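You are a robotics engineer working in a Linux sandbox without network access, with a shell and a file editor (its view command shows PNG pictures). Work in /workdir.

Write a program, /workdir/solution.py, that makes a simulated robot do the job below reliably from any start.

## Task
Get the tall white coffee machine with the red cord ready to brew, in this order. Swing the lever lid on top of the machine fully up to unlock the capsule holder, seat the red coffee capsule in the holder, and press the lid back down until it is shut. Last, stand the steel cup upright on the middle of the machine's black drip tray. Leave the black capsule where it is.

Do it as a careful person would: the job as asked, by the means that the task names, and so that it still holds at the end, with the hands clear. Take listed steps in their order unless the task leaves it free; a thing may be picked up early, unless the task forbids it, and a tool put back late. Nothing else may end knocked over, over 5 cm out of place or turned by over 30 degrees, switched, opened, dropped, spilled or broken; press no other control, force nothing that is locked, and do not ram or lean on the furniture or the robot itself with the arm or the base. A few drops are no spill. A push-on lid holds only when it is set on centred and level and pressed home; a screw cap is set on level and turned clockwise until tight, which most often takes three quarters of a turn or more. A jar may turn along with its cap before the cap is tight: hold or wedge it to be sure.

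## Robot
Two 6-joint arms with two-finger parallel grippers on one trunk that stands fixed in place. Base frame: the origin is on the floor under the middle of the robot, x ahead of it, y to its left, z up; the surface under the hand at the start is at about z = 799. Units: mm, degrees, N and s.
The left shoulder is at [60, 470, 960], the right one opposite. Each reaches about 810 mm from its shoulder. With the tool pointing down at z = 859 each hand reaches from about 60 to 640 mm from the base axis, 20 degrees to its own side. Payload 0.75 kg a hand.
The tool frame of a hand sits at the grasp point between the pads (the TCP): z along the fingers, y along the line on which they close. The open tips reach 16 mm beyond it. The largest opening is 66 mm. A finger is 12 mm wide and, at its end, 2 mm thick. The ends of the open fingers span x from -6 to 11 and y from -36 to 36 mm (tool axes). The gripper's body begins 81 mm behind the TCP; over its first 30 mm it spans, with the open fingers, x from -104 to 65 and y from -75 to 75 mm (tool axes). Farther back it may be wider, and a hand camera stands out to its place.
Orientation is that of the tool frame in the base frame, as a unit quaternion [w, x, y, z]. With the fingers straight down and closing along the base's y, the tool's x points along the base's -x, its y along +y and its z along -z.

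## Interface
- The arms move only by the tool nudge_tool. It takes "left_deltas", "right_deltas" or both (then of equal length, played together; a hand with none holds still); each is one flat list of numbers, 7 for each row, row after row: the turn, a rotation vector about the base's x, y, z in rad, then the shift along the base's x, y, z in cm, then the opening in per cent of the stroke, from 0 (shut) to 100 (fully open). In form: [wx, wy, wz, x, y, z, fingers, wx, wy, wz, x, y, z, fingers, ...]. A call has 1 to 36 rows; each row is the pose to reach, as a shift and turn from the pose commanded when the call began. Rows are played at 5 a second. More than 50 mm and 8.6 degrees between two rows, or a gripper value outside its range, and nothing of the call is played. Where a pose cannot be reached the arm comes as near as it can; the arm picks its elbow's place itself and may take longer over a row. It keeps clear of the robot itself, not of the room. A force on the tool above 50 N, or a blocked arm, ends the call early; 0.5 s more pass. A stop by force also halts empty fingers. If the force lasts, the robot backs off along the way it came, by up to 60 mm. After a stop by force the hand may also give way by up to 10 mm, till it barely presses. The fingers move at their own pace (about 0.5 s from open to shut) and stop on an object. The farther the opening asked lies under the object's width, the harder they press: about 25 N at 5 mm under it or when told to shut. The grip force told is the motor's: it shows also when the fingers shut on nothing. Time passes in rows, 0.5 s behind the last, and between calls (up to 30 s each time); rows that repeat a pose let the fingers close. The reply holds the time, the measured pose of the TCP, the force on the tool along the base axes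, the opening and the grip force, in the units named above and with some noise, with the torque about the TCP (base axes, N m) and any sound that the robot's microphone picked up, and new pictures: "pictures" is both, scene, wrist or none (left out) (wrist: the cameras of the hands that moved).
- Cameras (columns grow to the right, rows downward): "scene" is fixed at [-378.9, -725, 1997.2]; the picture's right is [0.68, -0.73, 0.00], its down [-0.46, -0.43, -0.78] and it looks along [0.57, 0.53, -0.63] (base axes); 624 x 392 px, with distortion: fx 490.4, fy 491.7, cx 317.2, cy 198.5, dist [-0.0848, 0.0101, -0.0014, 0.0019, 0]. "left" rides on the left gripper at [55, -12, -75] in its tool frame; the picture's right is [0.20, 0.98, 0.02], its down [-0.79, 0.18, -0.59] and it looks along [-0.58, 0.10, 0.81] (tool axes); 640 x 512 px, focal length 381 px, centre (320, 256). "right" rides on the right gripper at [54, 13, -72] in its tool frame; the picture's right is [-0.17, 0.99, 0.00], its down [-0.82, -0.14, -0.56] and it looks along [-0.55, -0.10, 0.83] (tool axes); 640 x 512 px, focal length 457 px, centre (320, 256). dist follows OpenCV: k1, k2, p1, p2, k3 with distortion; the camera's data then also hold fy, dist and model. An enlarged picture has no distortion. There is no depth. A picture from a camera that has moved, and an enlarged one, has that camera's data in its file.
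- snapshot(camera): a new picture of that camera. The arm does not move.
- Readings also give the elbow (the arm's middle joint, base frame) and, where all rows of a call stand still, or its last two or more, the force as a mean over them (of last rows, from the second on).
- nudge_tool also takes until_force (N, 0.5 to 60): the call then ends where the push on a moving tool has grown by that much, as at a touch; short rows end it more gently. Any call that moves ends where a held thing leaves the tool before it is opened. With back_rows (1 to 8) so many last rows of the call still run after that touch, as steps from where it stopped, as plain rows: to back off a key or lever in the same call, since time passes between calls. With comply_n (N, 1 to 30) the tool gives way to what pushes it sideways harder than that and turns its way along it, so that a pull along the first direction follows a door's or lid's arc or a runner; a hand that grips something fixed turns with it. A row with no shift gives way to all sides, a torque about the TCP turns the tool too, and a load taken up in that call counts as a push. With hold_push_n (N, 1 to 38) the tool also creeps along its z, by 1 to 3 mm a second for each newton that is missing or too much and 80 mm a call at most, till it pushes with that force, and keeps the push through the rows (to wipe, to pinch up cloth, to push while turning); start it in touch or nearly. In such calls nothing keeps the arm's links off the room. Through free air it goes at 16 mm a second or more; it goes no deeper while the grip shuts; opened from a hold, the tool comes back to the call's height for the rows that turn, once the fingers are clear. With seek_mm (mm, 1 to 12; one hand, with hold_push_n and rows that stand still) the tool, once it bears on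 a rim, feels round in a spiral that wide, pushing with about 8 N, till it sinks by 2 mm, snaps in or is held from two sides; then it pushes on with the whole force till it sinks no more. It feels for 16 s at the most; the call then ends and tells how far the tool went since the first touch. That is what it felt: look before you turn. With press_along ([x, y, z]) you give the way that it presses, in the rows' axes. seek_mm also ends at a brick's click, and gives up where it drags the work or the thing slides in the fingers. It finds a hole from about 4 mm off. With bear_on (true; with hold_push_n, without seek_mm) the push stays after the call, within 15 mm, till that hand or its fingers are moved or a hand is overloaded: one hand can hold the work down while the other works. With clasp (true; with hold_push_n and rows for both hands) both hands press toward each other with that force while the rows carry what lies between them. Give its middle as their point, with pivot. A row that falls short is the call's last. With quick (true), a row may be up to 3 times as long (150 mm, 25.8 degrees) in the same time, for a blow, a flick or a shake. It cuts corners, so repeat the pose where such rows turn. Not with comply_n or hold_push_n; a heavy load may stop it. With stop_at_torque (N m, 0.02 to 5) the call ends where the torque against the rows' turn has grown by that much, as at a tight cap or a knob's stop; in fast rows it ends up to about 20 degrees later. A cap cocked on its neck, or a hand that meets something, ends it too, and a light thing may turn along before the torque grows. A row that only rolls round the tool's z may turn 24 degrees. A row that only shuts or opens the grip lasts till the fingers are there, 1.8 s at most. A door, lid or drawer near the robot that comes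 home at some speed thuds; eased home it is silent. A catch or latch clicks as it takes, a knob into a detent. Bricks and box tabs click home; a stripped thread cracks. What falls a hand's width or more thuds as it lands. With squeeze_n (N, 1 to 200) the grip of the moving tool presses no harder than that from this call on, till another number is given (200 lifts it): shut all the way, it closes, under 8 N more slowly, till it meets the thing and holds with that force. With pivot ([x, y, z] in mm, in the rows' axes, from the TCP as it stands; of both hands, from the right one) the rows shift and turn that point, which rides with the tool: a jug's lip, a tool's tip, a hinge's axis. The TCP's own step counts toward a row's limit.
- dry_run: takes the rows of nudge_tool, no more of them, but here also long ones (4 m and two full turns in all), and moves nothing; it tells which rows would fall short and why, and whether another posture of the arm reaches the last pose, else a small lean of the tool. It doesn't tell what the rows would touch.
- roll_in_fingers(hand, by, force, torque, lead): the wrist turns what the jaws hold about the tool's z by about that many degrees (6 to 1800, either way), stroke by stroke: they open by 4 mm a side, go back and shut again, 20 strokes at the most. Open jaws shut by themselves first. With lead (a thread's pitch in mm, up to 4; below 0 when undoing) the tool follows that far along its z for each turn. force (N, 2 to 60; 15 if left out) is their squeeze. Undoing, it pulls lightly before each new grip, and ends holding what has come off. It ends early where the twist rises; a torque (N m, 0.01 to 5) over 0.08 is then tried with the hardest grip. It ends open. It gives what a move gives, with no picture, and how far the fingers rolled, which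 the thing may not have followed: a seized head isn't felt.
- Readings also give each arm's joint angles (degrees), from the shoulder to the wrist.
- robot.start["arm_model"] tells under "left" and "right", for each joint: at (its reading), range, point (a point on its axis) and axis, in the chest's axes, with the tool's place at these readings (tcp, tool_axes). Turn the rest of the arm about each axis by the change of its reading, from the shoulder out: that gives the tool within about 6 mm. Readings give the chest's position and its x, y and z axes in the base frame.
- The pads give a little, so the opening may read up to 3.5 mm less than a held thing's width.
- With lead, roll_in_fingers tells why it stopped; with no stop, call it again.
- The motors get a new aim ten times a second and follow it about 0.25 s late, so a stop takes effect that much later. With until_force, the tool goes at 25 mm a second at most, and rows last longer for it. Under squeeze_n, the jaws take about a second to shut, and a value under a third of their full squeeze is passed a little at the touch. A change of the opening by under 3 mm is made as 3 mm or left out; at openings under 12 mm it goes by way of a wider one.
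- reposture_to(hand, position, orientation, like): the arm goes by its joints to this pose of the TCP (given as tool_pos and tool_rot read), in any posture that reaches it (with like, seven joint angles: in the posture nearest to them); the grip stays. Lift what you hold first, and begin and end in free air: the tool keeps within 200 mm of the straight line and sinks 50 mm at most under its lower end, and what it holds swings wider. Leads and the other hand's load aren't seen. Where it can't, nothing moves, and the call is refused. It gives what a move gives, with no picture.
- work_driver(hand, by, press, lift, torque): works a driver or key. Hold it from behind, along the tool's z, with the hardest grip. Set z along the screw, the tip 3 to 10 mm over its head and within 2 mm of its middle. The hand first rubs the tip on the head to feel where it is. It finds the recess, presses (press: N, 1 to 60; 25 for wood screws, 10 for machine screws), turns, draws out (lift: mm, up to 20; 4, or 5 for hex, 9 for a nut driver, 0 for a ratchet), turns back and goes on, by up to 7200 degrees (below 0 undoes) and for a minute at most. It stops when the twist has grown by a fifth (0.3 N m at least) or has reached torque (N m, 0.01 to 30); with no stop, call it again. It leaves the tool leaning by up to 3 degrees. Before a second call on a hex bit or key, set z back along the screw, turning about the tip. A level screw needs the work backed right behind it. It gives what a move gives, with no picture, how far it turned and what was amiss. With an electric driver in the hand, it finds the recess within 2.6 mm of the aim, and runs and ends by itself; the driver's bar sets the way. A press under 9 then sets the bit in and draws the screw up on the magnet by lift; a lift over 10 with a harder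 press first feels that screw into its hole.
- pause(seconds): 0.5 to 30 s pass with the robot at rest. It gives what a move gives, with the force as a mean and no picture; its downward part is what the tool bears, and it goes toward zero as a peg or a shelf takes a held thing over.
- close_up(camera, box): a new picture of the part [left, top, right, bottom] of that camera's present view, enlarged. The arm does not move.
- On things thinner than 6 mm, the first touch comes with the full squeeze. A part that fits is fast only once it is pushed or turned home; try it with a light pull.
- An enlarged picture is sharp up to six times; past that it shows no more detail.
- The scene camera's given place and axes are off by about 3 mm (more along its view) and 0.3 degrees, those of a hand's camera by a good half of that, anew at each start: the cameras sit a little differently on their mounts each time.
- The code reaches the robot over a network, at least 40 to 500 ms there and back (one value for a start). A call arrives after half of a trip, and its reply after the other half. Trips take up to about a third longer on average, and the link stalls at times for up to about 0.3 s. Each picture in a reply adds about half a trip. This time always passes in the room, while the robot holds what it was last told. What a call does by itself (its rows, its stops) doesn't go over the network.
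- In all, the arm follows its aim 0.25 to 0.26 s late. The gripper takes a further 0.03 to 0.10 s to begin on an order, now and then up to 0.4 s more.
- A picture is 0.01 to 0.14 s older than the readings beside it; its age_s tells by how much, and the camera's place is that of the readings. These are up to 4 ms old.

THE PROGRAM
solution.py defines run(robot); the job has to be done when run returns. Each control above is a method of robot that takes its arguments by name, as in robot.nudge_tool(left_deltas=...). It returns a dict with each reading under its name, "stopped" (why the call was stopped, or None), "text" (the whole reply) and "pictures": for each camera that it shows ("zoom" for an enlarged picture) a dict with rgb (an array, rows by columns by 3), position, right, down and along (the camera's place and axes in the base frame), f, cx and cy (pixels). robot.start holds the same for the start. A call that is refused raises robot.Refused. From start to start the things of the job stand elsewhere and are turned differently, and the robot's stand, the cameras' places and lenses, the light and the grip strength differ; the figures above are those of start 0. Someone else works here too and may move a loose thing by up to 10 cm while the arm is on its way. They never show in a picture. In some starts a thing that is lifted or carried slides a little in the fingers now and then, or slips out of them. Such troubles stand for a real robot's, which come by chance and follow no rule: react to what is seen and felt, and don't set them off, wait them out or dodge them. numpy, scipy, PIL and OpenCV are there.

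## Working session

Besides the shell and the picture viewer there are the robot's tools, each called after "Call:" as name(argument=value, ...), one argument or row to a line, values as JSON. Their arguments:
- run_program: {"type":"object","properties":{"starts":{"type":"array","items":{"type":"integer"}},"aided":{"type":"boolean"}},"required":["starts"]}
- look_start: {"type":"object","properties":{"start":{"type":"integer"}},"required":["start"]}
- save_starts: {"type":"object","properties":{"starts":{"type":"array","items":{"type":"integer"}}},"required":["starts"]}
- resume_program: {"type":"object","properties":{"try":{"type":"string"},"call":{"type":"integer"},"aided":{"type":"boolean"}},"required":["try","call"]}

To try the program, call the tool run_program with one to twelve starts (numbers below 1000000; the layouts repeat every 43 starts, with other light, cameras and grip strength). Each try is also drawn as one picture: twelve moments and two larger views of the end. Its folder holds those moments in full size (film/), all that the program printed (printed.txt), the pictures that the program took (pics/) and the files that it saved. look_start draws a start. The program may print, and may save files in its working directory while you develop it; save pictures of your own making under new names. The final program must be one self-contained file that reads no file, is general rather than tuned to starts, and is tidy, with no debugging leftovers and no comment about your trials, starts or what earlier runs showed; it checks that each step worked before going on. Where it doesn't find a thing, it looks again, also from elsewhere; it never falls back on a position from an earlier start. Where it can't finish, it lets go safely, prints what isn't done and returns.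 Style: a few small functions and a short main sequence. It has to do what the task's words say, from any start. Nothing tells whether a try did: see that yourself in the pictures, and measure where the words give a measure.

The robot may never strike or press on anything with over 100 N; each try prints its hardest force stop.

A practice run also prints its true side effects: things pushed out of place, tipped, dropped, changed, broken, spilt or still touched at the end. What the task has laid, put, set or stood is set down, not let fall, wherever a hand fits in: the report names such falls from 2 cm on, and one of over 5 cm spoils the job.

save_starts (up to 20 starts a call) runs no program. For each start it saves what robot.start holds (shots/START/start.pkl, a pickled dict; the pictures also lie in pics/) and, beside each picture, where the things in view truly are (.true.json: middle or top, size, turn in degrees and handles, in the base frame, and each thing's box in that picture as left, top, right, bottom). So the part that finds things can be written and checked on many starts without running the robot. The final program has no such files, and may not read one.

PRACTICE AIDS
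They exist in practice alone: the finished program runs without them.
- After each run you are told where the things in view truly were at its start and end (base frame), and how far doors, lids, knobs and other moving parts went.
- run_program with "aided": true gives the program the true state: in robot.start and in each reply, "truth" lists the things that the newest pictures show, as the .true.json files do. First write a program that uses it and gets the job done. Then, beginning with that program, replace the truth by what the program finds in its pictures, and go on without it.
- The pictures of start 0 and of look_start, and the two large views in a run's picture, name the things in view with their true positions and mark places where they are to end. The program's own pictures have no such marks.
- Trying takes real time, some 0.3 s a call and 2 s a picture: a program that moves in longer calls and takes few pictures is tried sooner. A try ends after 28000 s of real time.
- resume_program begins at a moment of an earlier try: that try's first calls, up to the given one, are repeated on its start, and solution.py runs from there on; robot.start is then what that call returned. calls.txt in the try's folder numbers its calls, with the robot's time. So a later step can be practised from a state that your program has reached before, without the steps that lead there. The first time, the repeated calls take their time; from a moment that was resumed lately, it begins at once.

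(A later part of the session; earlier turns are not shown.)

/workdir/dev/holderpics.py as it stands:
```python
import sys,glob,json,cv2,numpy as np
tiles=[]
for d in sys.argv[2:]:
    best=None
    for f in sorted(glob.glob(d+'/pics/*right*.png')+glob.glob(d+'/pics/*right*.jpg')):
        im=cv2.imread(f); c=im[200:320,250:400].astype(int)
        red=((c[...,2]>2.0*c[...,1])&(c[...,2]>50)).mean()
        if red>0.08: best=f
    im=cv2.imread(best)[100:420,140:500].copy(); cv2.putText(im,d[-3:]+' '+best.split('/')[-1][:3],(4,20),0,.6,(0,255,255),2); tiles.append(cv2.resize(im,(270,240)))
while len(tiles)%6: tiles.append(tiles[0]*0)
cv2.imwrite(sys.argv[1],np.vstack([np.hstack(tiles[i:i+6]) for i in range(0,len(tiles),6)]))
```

Call:
run_program(
  starts=[508,509,510,511,512,513,514,515,516,517,518,519],
)

```text
start 508: the program ran to its end; ended at 336 s after 196 calls; force stops 0; side effects: none; picture: runs/077_start508/film.png
truly, at the start (base frame, mm): capsule lid middle [524.0, -280.0, 1151.0], turned to -0.0 degrees (shut 0.0, open 100.0); coffee capsule middle [389.0, 188.0, 821.0], turned -132.0 degrees; steel cup middle [457.0, 304.0, 849.0], turned 53.0 degrees; coffee machine drip tray top [492.0, -282.0, 874.0], turned -87.0 degrees; television power key middle [555.0, -675.0, 1072.0], slid to -0.0 (shut 0.0, open 2.0); capsule coffee machine middle [569.0, -278.0, 970.0], turned -87.0 degrees; humidifier mist dial middle [610.0, 498.0, 849.0], turned to 0.0 degrees (shut 0.0, open 120.0)
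truly, at the end (base frame, mm): capsule lid middle [524.0, -281.0, 1151.0], turned to -0.0 degrees (shut 0.0, open 100.0); coffee capsule middle [517.0, -279.0, 1126.0], turned 171.0 degrees; steel cup middle [491.0, -283.0, 916.0], turned 45.0 degrees; coffee machine drip tray top [493.0, -283.0, 874.0], turned -87.0 degrees; capsule coffee machine middle [569.0, -279.0, 970.0], turned -87.0 degrees; humidifier mist dial middle [610.0, 498.0, 849.0], turned to 0.0 degrees (shut 0.0, open 120.0)
truly, parts that move: capsule lid turns from 0 (shut) to 100 (open) degrees: -0 at the start, -0 to 100 on the way, -0 at the end; television power key slides from 0 (shut) to 2 (open) mm: -0 at the start, -0 to -0 on the way, -0 at the end; humidifier mist dial turns from 0 (shut) to 120 (open) degrees: 0 at the start, 0 to 0 on the way, 0 at the end; espresso key slides from 0 (shut) to 2 (open) mm: -0 at the start, -0 to -0 on the way, -0 at the end; long coffee key slides from 0 (shut) to 2 (open) mm: -0 at the start, -0 to -0 on the way, -0 at the end
The machine is ready to brew.

start 509: the program ran to its end; ended at 316 s after 185 calls; force stops 0; side effects: none; picture: runs/077_start509/film.png
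truly, at the start (base frame, mm): capsule lid middle [554.0, -324.0, 1145.0], turned to -0.0 degrees (shut 0.0, open 100.0); coffee capsule middle [520.0, 159.0, 815.0], turned 38.0 degrees; capsule holder top [550.0, -325.0, 1106.0], turned -86.0 degrees; steel cup middle [376.0, 328.0, 842.0], turned 13.0 degrees; coffee machine drip tray top [523.0, -326.0, 868.0], turned -86.0 degrees; capsule coffee machine middle [600.0, -321.0, 963.0], turned -86.0 degrees
truly, at the end (base frame, mm): capsule lid middle [554.0, -324.0, 1145.0], turned to -0.0 degrees (shut 0.0, open 100.0); coffee capsule middle [553.0, -327.0, 1120.0], turned -21.0 degrees; capsule holder top [550.0, -325.0, 1106.0], turned -86.0 degrees; steel cup middle [518.0, -320.0, 909.0], turned -7.0 degrees; coffee machine drip tray top [523.0, -327.0, 868.0], turned -86.0 degrees; capsule coffee machine middle [600.0, -321.0, 963.0], turned -86.0 degrees
truly, parts that move: capsule lid turns from 0 (shut) to 100 (open) degrees: -0 at the start, -0 to 100 on the way, -0 at the end; espresso key slides from 0 (shut) to 2 (open) mm: -0 at the start, -0 to -0 on the way, -0 at the end; long coffee key slides from 0 (shut) to 2 (open) mm: -0 at the start, -0 to -0 on the way, -0 at the end; humidifier mist dial turns from 0 (shut) to 120 (open) degrees: 0 at the start, 0 to 0 on the way, 0 at the end
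The machine is ready to brew.

start 510: the program ran to its end; ended at 253 s after 140 calls; force stops 0; side effects: none; picture: runs/077_start510/film.png
truly, at the start (base frame, mm): capsule lid middle [428.0, -799.0, 1148.0], turned to -0.0 degrees (shut 0.0, open 100.0); coffee capsule middle [673.0, -399.0, 818.0], turned -174.0 degrees; capsule holder top [424.0, -797.0, 1109.0], turned -124.0 degrees; steel cup middle [645.0, -252.0, 842.0], turned 175.0 degrees; coffee machine drip tray top [402.0, -782.0, 871.0], turned -124.0 degrees; long coffee key middle [358.0, -774.0, 1047.0], slid to -0.0 (shut 0.0, open 2.0); espresso key middle [378.0, -744.0, 1047.0], slid to -0.0 (shut 0.0, open 2.0); capsule coffee machine middle [465.0, -825.0, 967.0], turned -124.0 degrees
truly, at the end (base frame, mm): capsule lid middle [427.0, -800.0, 1148.0], turned to -0.0 degrees (shut 0.0, open 100.0); coffee capsule middle [424.0, -800.0, 1123.0], turned 146.0 degrees; capsule holder top [423.0, -798.0, 1109.0], turned -124.0 degrees; steel cup middle [396.0, -782.0, 909.0], turned 111.0 degrees; coffee machine drip tray top [401.0, -783.0, 871.0], turned -124.0 degrees; capsule coffee machine middle [465.0, -826.0, 967.0], turned -124.0 degrees
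truly, parts that move: capsule lid turns from 0 (shut) to 100 (open) degrees: -0 at the start, -0 to 100 on the way, -0 at the end; long coffee key slides from 0 (shut) to 2 (open) mm: -0 at the start, -0 to -0 on the way, -0 at the end; espresso key slides from 0 (shut) to 2 (open) mm: -0 at the start, -0 to -0 on the way, -0 at the end; humidifier mist dial turns from 0 (shut) to 120 (open) degrees: 0 at the start, 0 to 0 on the way, 0 at the end; long counter near door turns from 0 (shut) to 100 (open) degrees: 0 at the start, 0 to 0 on the way, 0 at the end
The machine is ready to brew.

start 511: the program ran to its end; ended at 346 s after 200 calls; force stops 0; side effects: none; picture: runs/077_start511/film.png
truly, at the start (base frame, mm): capsule lid middle [561.0, -318.0, 1147.0], turned to -0.0 degrees (shut 0.0, open 100.0); coffee capsule middle [351.0, 194.0, 816.0], turned 169.0 degrees; steel cup middle [530.0, 205.0, 843.0], turned -86.0 degrees; coffee machine drip tray top [529.0, -322.0, 869.0], turned -85.0 degrees; long coffee key middle [491.0, -343.0, 1045.0], slid to -0.0 (shut 0.0, open 2.0); espresso key middle [488.0, -307.0, 1045.0], slid to -0.0 (shut 0.0, open 2.0); capsule coffee machine middle [606.0, -315.0, 965.0], turned -85.0 degrees; television power key middle [606.0, -712.0, 1068.0], slid to -0.0 (shut 0.0, open 2.0); humidifier mist dial middle [621.0, 462.0, 844.0], turned to 0.0 degrees (shut 0.0, open 120.0)
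truly, at the end (base frame, mm): capsule lid middle [561.0, -318.0, 1147.0], turned to -0.0 degrees (shut 0.0, open 100.0); steel cup middle [529.0, -321.0, 910.0], turned -98.0 degrees; coffee machine drip tray top [530.0, -321.0, 869.0], turned -85.0 degrees; long coffee key middle [491.0, -343.0, 1045.0], slid to -0.0 (shut 0.0, open 2.0); espresso key middle [488.0, -307.0, 1045.0], slid to -0.0 (shut 0.0, open 2.0); long spoon middle [351.0, 792.0, 805.0], turned 177.0 degrees; capsule coffee machine middle [606.0, -315.0, 965.0], turned -85.0 degrees; toaster browning dial middle [477.0, 785.0, 840.0], turned to 100.0 degrees (shut 0.0, open 250.0)
truly, parts that move: capsule lid turns from 0 (shut) to 100 (open) degrees: -0 at the start, -0 to 100 on the way, -0 at the end; long coffee key slides from 0 (shut) to 2 (open) mm: -0 at the start, -0 to -0 on the way, -0 at the end; espresso key slides from 0 (shut) to 2 (open) mm: -0 at the start, -0 to -0 on the way, -0 at the end; television power key slides from 0 (shut) to 2 (open) mm: -0 at the start, -0 to -0 on the way, -0 at the end; humidifier mist dial turns from 0 (shut) to 120 (open) degrees: 0 at the start, 0 to 0 on the way, 0 at the end; toaster browning dial turns from 0 (shut) to 250 (open) degrees: 100 at the start, 100 to 100 on the way, 100 at the end; long counter near door turns from 0 (shut) to 100 (open) degrees: 0 at the start, 0 to 0 on the way, 0 at the end; long counter far door turns from 0 (shut) to 100 (open) degrees: 0 at the start, 0 to 0 on the way, 0 at the end
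Trying to stand the cup on the tray: the steel cup does not stand where it was expected
The machine is ready to brew.

start 512: the program ran to its end; ended at 236 s after 130 calls; force stops 0; side effects: none; picture: runs/077_start512/film.png
truly, at the start (base frame, mm): capsule lid middle [439.0, -768.0, 1147.0], turned to -0.0 degrees (shut 0.0, open 100.0); coffee capsule middle [599.0, -292.0, 816.0], turned -4.0 degrees; capsule holder top [435.0, -766.0, 1108.0], turned -120.0 degrees; steel cup middle [724.0, -196.0, 840.0], turned -177.0 degrees; coffee machine drip tray top [412.0, -753.0, 870.0], turned -120.0 degrees; long coffee key middle [368.0, -748.0, 1046.0], slid to -0.0 (shut 0.0, open 2.0); espresso key middle [386.0, -717.0, 1046.0], slid to -0.0 (shut 0.0, open 2.0); capsule coffee machine middle [478.0, -791.0, 965.0], turned -120.0 degrees
truly, at the end (base frame, mm): capsule lid middle [439.0, -769.0, 1147.0], turned to -0.0 degrees (shut 0.0, open 100.0); coffee capsule middle [435.0, -768.0, 1121.0], turned -68.0 degrees; capsule holder top [434.0, -767.0, 1108.0], turned -120.0 degrees; steel cup middle [411.0, -753.0, 907.0], turned 138.0 degrees; coffee machine drip tray top [411.0, -754.0, 870.0], turned -120.0 degrees; capsule coffee machine middle [478.0, -792.0, 965.0], turned -120.0 degrees
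truly, parts that move: capsule lid turns from 0 (shut) to 100 (open) degrees: -0 at the start, -0 to 100 on the way, -0 at the end; long coffee key slides from 0 (shut) to 2 (open) mm: -0 at the start, -0 to -0 on the way, -0 at the end; espresso key slides from 0 (shut) to 2 (open) mm: -0 at the start, -0 to -0 on the way, -0 at the end; humidifier mist dial turns from 0 (shut) to 120 (open) degrees: 0 at the start, 0 to 0 on the way, 0 at the end; long counter near door turns from 0 (shut) to 100 (open) degrees: 0 at the start, 0 to 0 on the way, 0 at the end; long counter far door turns from 0 (shut) to 100 (open) degrees: 0 at the start, 0 to 0 on the way, 0 at the end
The machine is ready to brew.

start 513: the program ran to its end; ended at 342 s after 200 calls; force stops 0; side effects: none; picture: runs/077_start513/film.png
truly, at the start (base frame, mm): capsule lid middle [568.0, -333.0, 1146.0], turned to -0.0 degrees (shut 0.0, open 100.0); coffee capsule middle [361.0, 174.0, 816.0], turned -37.0 degrees; capsule holder top [564.0, -334.0, 1107.0], turned -85.0 degrees; steel cup middle [448.0, 388.0, 842.0], turned -152.0 degrees; coffee machine drip tray top [537.0, -336.0, 869.0], turned -85.0 degrees; long coffee key middle [498.0, -358.0, 1045.0], slid to -0.0 (shut 0.0, open 2.0); espresso key middle [495.0, -322.0, 1045.0], slid to -0.0 (shut 0.0, open 2.0); capsule coffee machine middle [613.0, -330.0, 964.0], turned -85.0 degrees; long spoon middle [361.0, 778.0, 804.0], turned 177.0 degrees
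truly, at the end (base frame, mm): capsule lid middle [568.0, -332.0, 1146.0], turned to -0.0 degrees (shut 0.0, open 100.0); steel cup middle [538.0, -334.0, 909.0], turned 154.0 degrees; coffee machine drip tray top [537.0, -335.0, 869.0], turned -85.0 degrees; long coffee key middle [498.0, -357.0, 1045.0], slid to -0.0 (shut 0.0, open 2.0); espresso key middle [495.0, -321.0, 1045.0], slid to -0.0 (shut 0.0, open 2.0); long spoon middle [361.0, 778.0, 804.0], turned 177.0 degrees; capsule coffee machine middle [613.0, -329.0, 964.0], turned -85.0 degrees; toaster browning dial middle [487.0, 770.0, 840.0], turned to 100.0 degrees (shut 0.0, open 250.0)
truly, parts that move: capsule lid turns from 0 (shut) to 100 (open) degrees: -0 at the start, -0 to 100 on the way, -0 at the end; long coffee key slides from 0 (shut) to 2 (open) mm: -0 at the start, -0 to -0 on the way, -0 at the end; espresso key slides from 0 (shut) to 2 (open) mm: -0 at the start, -0 to -0 on the way, -0 at the end; toaster browning dial turns from 0 (shut) to 250 (open) degrees: 100 at the start, 100 to 100 on the way, 100 at the end; humidifier mist dial turns from 0 (shut) to 120 (open) degrees: 0 at the start, 0 to 0 on the way, 0 at the end; long counter near door turns from 0 (shut) to 100 (open) degrees: 0 at the start, 0 to 0 on the way, 0 at the end; long counter far door turns from 0 (shut) to 100 (open) degrees: 0 at the start, 0 to 0 on the way, 0 at the end; toaster lever slides from 0 (shut) to 76 (open) mm: -0 at the start, -0 to -0 on the way, -0 at the end
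Trying to stand the cup on the tray: the steel cup does not stand where it was expected
The machine is ready to brew.

start 514: the program ran to its end; ended at 339 s after 166 calls; force stops 0; side effects: none; picture: runs/077_start514/film.png
truly, at the start (base frame, mm): capsule lid middle [471.0, -782.0, 1138.0], turned to -0.0 degrees (shut 0.0, open 100.0); coffee capsule middle [730.0, -304.0, 808.0], turned -58.0 degrees; capsule holder top [467.0, -780.0, 1099.0], turned -120.0 degrees; steel cup middle [828.0, -182.0, 837.0], turned 159.0 degrees; coffee machine drip tray top [444.0, -767.0, 861.0], turned -120.0 degrees; long coffee key middle [400.0, -762.0, 1037.0], slid to -0.0 (shut 0.0, open 2.0); espresso key middle [418.0, -731.0, 1037.0], slid to -0.0 (shut 0.0, open 2.0); capsule coffee machine middle [510.0, -805.0, 956.0], turned -120.0 degrees
truly, at the end (base frame, mm): capsule lid middle [470.0, -782.0, 1138.0], turned to -0.0 degrees (shut 0.0, open 100.0); coffee capsule middle [468.0, -783.0, 1113.0], turned -103.0 degrees; steel cup middle [441.0, -765.0, 904.0], turned 134.0 degrees; coffee machine drip tray top [443.0, -767.0, 861.0], turned -120.0 degrees; long coffee key middle [399.0, -762.0, 1037.0], slid to -0.0 (shut 0.0, open 2.0)
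truly, parts that move: capsule lid turns from 0 (shut) to 100 (open) degrees: -0 at the start, -0 to 100 on the way, -0 at the end; long coffee key slides from 0 (shut) to 2 (open) mm: -0 at the start, -0 to -0 on the way, -0 at the end; espresso key slides from 0 (shut) to 2 (open) mm: -0 at the start, -0 to -0 on the way, -0 at the end; humidifier mist dial turns from 0 (shut) to 120 (open) degrees: 0 at the start, 0 to 0 on the way, 0 at the end; long counter near door turns from 0 (shut) to 100 (open) degrees: 0 at the start, 0 to 0 on the way, 0 at the end
The machine is ready to brew.

start 515: the program ran to its end; ended at 288 s after 163 calls; force stops 0; side effects: none; picture: runs/077_start515/film.png
truly, at the start (base frame, mm): capsule lid middle [425.0, -787.0, 1138.0], turned to -0.0 degrees (shut 0.0, open 100.0); coffee capsule middle [650.0, -256.0, 808.0], turned -51.0 degrees; capsule holder top [421.0, -785.0, 1099.0], turned -123.0 degrees; steel cup middle [602.0, -325.0, 833.0], turned -152.0 degrees; coffee machine drip tray top [398.0, -771.0, 861.0], turned -123.0 degrees; long coffee key middle [354.0, -764.0, 1037.0], slid to -0.0 (shut 0.0, open 2.0); espresso key middle [374.0, -734.0, 1037.0], slid to -0.0 (shut 0.0, open 2.0); capsule coffee machine middle [463.0, -812.0, 956.0], turned -123.0 degrees
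truly, at the end (base frame, mm): capsule lid middle [425.0, -787.0, 1138.0], turned to -0.0 degrees (shut 0.0, open 100.0); coffee capsule middle [422.0, -788.0, 1113.0], turned -100.0 degrees; capsule holder top [421.0, -785.0, 1099.0], turned -122.0 degrees; steel cup middle [397.0, -769.0, 900.0], turned -167.0 degrees; coffee machine drip tray top [398.0, -771.0, 861.0], turned -122.0 degrees; capsule coffee machine middle [463.0, -812.0, 956.0], turned -122.0 degrees
truly, parts that move: capsule lid turns from 0 (shut) to 100 (open) degrees: -0 at the start, -0 to 100 on the way, -0 at the end; long coffee key slides from 0 (shut) to 2 (open) mm: -0 at the start, -0 to -0 on the way, -0 at the end; espresso key slides from 0 (shut) to 2 (open) mm: -0 at the start, -0 to -0 on the way, -0 at the end; humidifier mist dial turns from 0 (shut) to 120 (open) degrees: 0 at the start, 0 to 0 on the way, 0 at the end; long counter near door turns from 0 (shut) to 100 (open) degrees: 0 at the start, 0 to 0 on the way, 0 at the end
The machine is ready to brew.

start 516: the program ran to its end; ended at 389 s after 200 calls; force stops 0; side effects: none; picture: runs/077_start516/film.png
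truly, at the start (base frame, mm): capsule lid middle [554.0, -216.0, 1143.0], turned to -0.0 degrees (shut 0.0, open 100.0); coffee capsule middle [471.0, 359.0, 813.0], turned -3.0 degrees; steel cup middle [413.0, 546.0, 839.0], turned 108.0 degrees; coffee machine drip tray top [522.0, -217.0, 866.0], turned -88.0 degrees; television power key middle [575.0, -612.0, 1064.0], slid to -0.0 (shut 0.0, open 2.0); capsule coffee machine middle [599.0, -215.0, 962.0], turned -88.0 degrees
truly, at the end (base frame, mm): capsule lid middle [554.0, -215.0, 1143.0], turned to -0.0 degrees (shut 0.0, open 100.0); coffee capsule middle [545.0, -218.0, 1118.0], turned -85.0 degrees; steel cup middle [518.0, -214.0, 906.0], turned 38.0 degrees; coffee machine drip tray top [522.0, -216.0, 866.0], turned -89.0 degrees; strapped cable middle [457.0, -780.0, 842.0], turned -166.0 degrees; strapped cable middle [461.0, -782.0, 813.0], turned -111.0 degrees
truly, parts that move: capsule lid turns from 0 (shut) to 100 (open) degrees: -0 at the start, -0 to 100 on the way, -0 at the end; television power key slides from 0 (shut) to 2 (open) mm: -0 at the start, -0 to -0 on the way, -0 at the end; long coffee key slides from 0 (shut) to 2 (open) mm: -0 at the start, -0 to -0 on the way, -0 at the end; espresso key slides from 0 (shut) to 2 (open) mm: -0 at the start, -0 to -0 on the way, -0 at the end; humidifier mist dial turns from 0 (shut) to 120 (open) degrees: 0 at the start, 0 to 0 on the way, 0 at the end; long counter near door turns from 0 (shut) to 100 (open) degrees: 0 at the start, 0 to 0 on the way, 0 at the end; long counter far door turns from 0 (shut) to 100 (open) degrees: 0 at the start, 0 to 0 on the way, 0 at the end; toaster browning dial turns from 0 (shut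) to 250 (open) degrees: 100 at the start, 100 to 100 on the way, 100 at the end
The machine is ready to brew.

start 517: the program ran to its end; ended at 285 s after 155 calls; force stops 0; side effects: none; picture: runs/077_start517/film.png
truly, at the start (base frame, mm): capsule lid middle [544.0, -338.0, 1145.0], turned to -0.0 degrees (shut 0.0, open 100.0); coffee capsule middle [382.0, 125.0, 814.0], turned -39.0 degrees; steel cup middle [459.0, 399.0, 839.0], turned -127.0 degrees; coffee machine drip tray top [512.0, -342.0, 868.0], turned -84.0 degrees; long coffee key middle [474.0, -364.0, 1044.0], slid to -0.0 (shut 0.0, open 2.0); capsule coffee machine middle [589.0, -334.0, 963.0], turned -84.0 degrees; humidifier mist dial middle [592.0, 443.0, 843.0], turned to 0.0 degrees (shut 0.0, open 120.0); humidifier tank middle [678.0, 494.0, 956.0], turned -92.0 degrees; long spoon middle [318.0, 768.0, 803.0], turned 178.0 degrees
truly, at the end (base frame, mm): capsule lid middle [544.0, -338.0, 1145.0], turned to -0.0 degrees (shut 0.0, open 100.0); coffee capsule middle [540.0, -338.0, 1119.0], turned -94.0 degrees; steel cup middle [512.0, -341.0, 906.0], turned -174.0 degrees; coffee machine drip tray top [512.0, -342.0, 868.0], turned -84.0 degrees; long coffee key middle [474.0, -364.0, 1044.0], slid to -0.0 (shut 0.0, open 2.0); espresso key middle [470.0, -328.0, 1044.0], slid to -0.0 (shut 0.0, open 2.0); long spoon middle [318.0, 768.0, 803.0], turned 178.0 degrees; capsule coffee machine middle [589.0, -334.0, 963.0], turned -84.0 degrees; humidifier mist dial middle [592.0, 443.0, 843.0], turned to 0.0 degrees (shut 0.0, open 120.0)
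truly, parts that move: capsule lid turns from 0 (shut) to 100 (open) degrees: -0 at the start, -0 to 100 on the way, -0 at the end; long coffee key slides from 0 (shut) to 2 (open) mm: -0 at the start, -0 to -0 on the way, -0 at the end; humidifier mist dial turns from 0 (shut) to 120 (open) degrees: 0 at the start, 0 to 0 on the way, 0 at the end; toaster browning dial turns from 0 (shut) to 250 (open) degrees: 100 at the start, 100 to 100 on the way, 100 at the end; espresso key slides from 0 (shut) to 2 (open) mm: -0 at the start, -0 to -0 on the way, -0 at the end; long counter near door turns from 0 (shut) to 100 (open) degrees: 0 at the start, 0 to 0 on the way, 0 at the end; toaster lever slides from 0 (shut) to 76 (open) mm: -0 at the start, -0 to -0 on the way, -0 at the end; toaster cancel button slides from 0 (shut) to 2 (open) mm: -0 at the start, -0 to -0 on the way, -0 at the end
The machine is ready to brew.

start 518: the program ran to its end; ended at 393 s after 231 calls; force stops 0; side effects: none; picture: runs/077_start518/film.png
truly, at the start (base frame, mm): capsule lid middle [564.0, -339.0, 1146.0], turned to -0.0 degrees (shut 0.0, open 100.0); coffee capsule middle [526.0, 182.0, 816.0], turned 125.0 degrees; capsule holder top [559.0, -339.0, 1107.0], turned -87.0 degrees; steel cup middle [484.0, 304.0, 845.0], turned -154.0 degrees; coffee machine drip tray top [532.0, -341.0, 869.0], turned -87.0 degrees; long coffee key middle [493.0, -361.0, 1045.0], slid to -0.0 (shut 0.0, open 2.0); capsule coffee machine middle [609.0, -337.0, 964.0], turned -87.0 degrees; long spoon middle [390.0, 778.0, 804.0], turned 175.0 degrees
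truly, at the end (base frame, mm): capsule lid middle [564.0, -339.0, 1146.0], turned to -0.0 degrees (shut 0.0, open 100.0); steel cup middle [533.0, -340.0, 912.0], turned -168.0 degrees; coffee machine drip tray top [532.0, -341.0, 869.0], turned -87.0 degrees; long coffee key middle [493.0, -361.0, 1045.0], slid to -0.0 (shut 0.0, open 2.0); espresso key middle [491.0, -325.0, 1045.0], slid to -0.0 (shut 0.0, open 2.0); capsule coffee machine middle [609.0, -337.0, 964.0], turned -87.0 degrees
truly, parts that move: capsule lid turns from 0 (shut) to 100 (open) degrees: -0 at the start, -0 to 100 on the way, -0 at the end; long coffee key slides from 0 (shut) to 2 (open) mm: -0 at the start, -0 to -0 on the way, -0 at the end; espresso key slides from 0 (shut) to 2 (open) mm: -0 at the start, -0 to -0 on the way, -0 at the end; humidifier mist dial turns from 0 (shut) to 120 (open) degrees: 0 at the start, 0 to 0 on the way, 0 at the end
Trying to stand the cup on the tray: the left arm was stopped: stopped in row 16 (left hand): the held thing left the tool; the commanded pose is now the measured one
Trying to stand the cup on the tray: the right arm was stopped: stopped in row 7 (right hand): the held thing left the tool; the commanded pose is now the measured one
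Trying to stand the cup on the tray: the right arm was stopped: stopped in row 8 (right hand): the held thing left the tool; the commanded pose is now the measured one
The machine is ready to brew.

start 519: the program ran to its end; ended at 370 s after 191 calls; force stops 0; side effects: none; picture: runs/077_start519/film.png
truly, at the start (base frame, mm): capsule lid middle [627.0, -384.0, 1143.0], turned to -0.0 degrees (shut 0.0, open 100.0); coffee capsule middle [497.0, 152.0, 813.0], turned 71.0 degrees; capsule holder top [623.0, -385.0, 1104.0], turned -88.0 degrees; steel cup middle [576.0, 285.0, 839.0], turned -118.0 degrees; coffee machine drip tray top [596.0, -386.0, 866.0], turned -88.0 degrees; long coffee key middle [556.0, -405.0, 1042.0], slid to -0.0 (shut 0.0, open 2.0); espresso key middle [555.0, -369.0, 1042.0], slid to -0.0 (shut 0.0, open 2.0); capsule coffee machine middle [673.0, -383.0, 961.0], turned -88.0 degrees
truly, at the end (base frame, mm): capsule lid middle [627.0, -383.0, 1143.0], turned to -0.0 degrees (shut 0.0, open 100.0); steel cup middle [594.0, -381.0, 906.0], turned -170.0 degrees; coffee machine drip tray top [596.0, -385.0, 866.0], turned -88.0 degrees; long coffee key middle [556.0, -404.0, 1042.0], slid to -0.0 (shut 0.0, open 2.0); espresso key middle [555.0, -368.0, 1042.0], slid to -0.0 (shut 0.0, open 2.0)
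truly, parts that move: capsule lid turns from 0 (shut) to 100 (open) degrees: -0 at the start, -0 to 100 on the way, -0 at the end; long coffee key slides from 0 (shut) to 2 (open) mm: -0 at the start, -0 to -0 on the way, -0 at the end; espresso key slides from 0 (shut) to 2 (open) mm: -0 at the start, -0 to -0 on the way, -0 at the end; humidifier mist dial turns from 0 (shut) to 120 (open) degrees: 0 at the start, 0 to 0 on the way, 0 at the end; long counter near door turns from 0 (shut) to 100 (open) degrees: 0 at the start, 0 to 0 on the way, 0 at the end; long counter far door turns from 0 (shut) to 100 (open) degrees: 0 at the start, 0 to 0 on the way, 0 at the end
The machine is ready to brew.
```

```bash
cd /workdir && python3 dev/holderpics.py /tmp/h076.png runs/076_* && python3 dev/holderpics.py /tmp/h077.png runs/077_* && cmp solution.py dev/final_074.py && echo same; grep -c "left the tool" runs/07[4-7]_*/printed.txt | grep -v ":0"; grep -c "has slid" runs/07[4-7]_*/printed.txt | grep -v ":0"; grep -l "where it was expected" runs/07[4-7]_*/printed.txt | wc -l; grep -l "ready to brew" runs/07[4-7]_*/printed.txt | wc -l
```

```text
same
runs/075_start492/printed.txt:1
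runs/075_start493/printed.txt:1
runs/076_start506/printed.txt:1
runs/077_start518/printed.txt:3
runs/074_start478/printed.txt:1
runs/074_start485/printed.txt:1
12
43
```

View /tmp/h076.png

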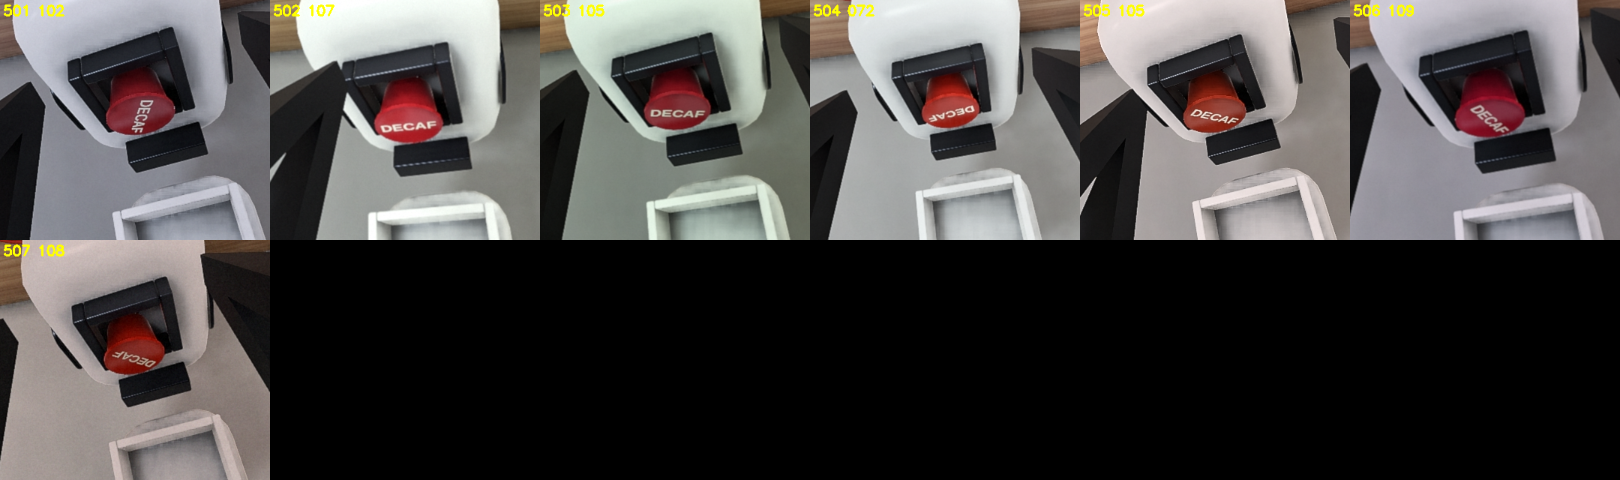

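View /tmp/h077.png

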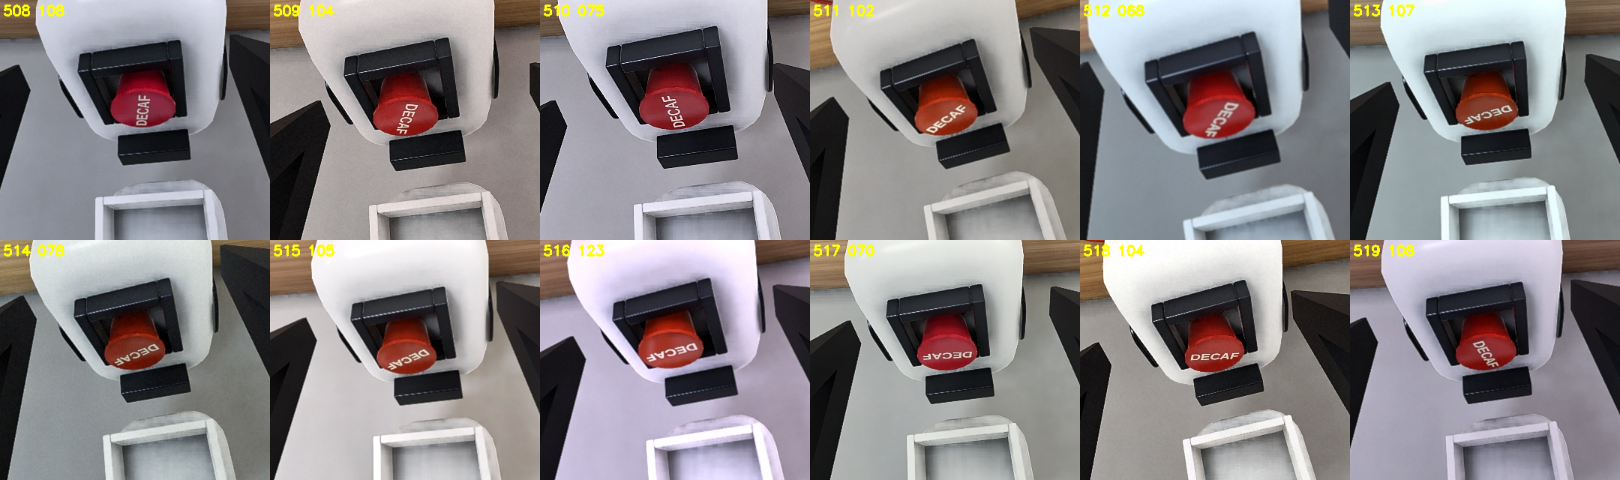

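View /workdir/runs/077_start518/film.png

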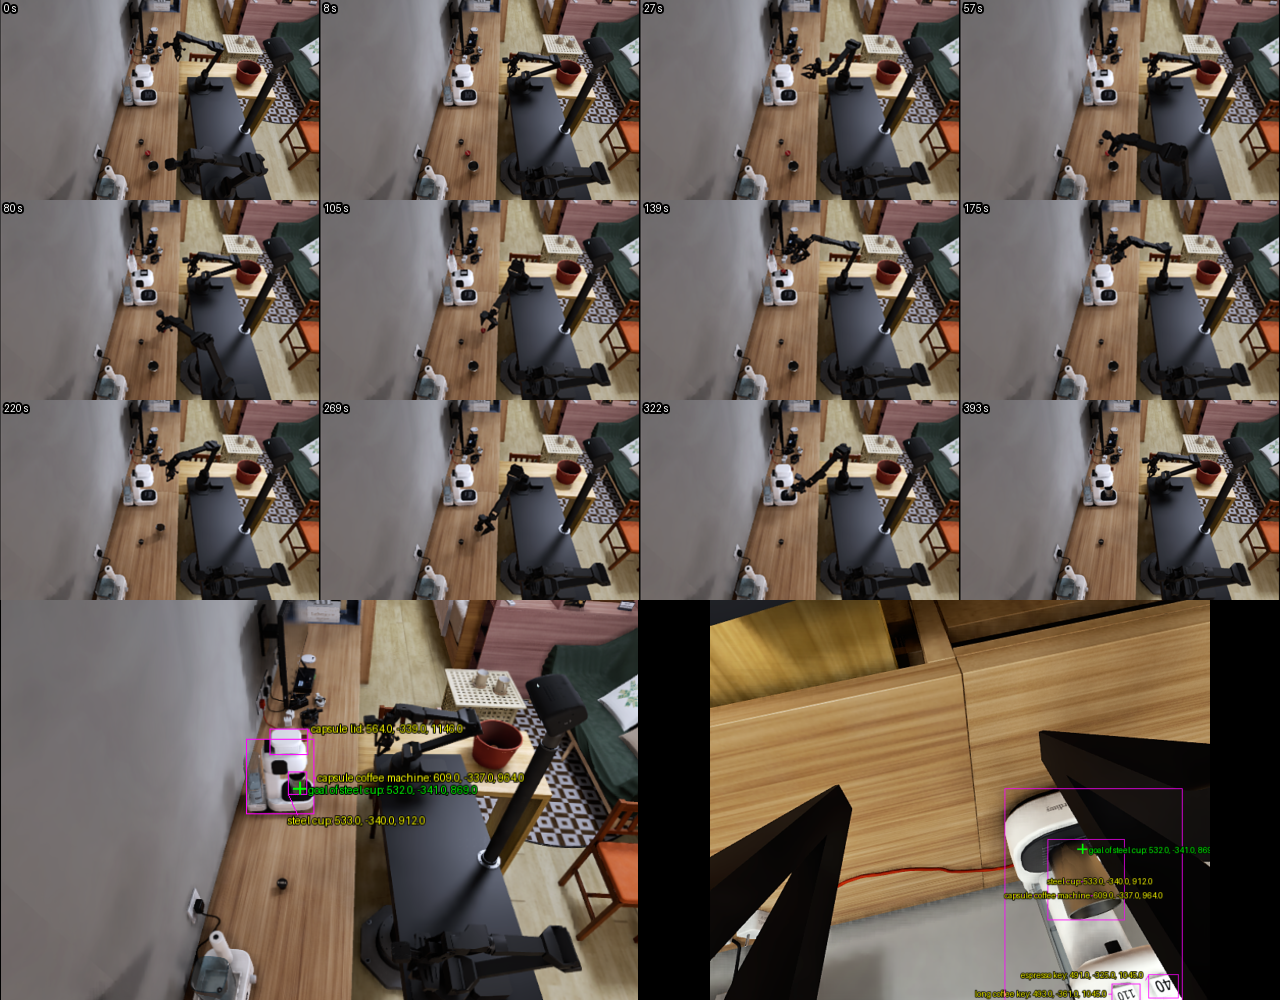

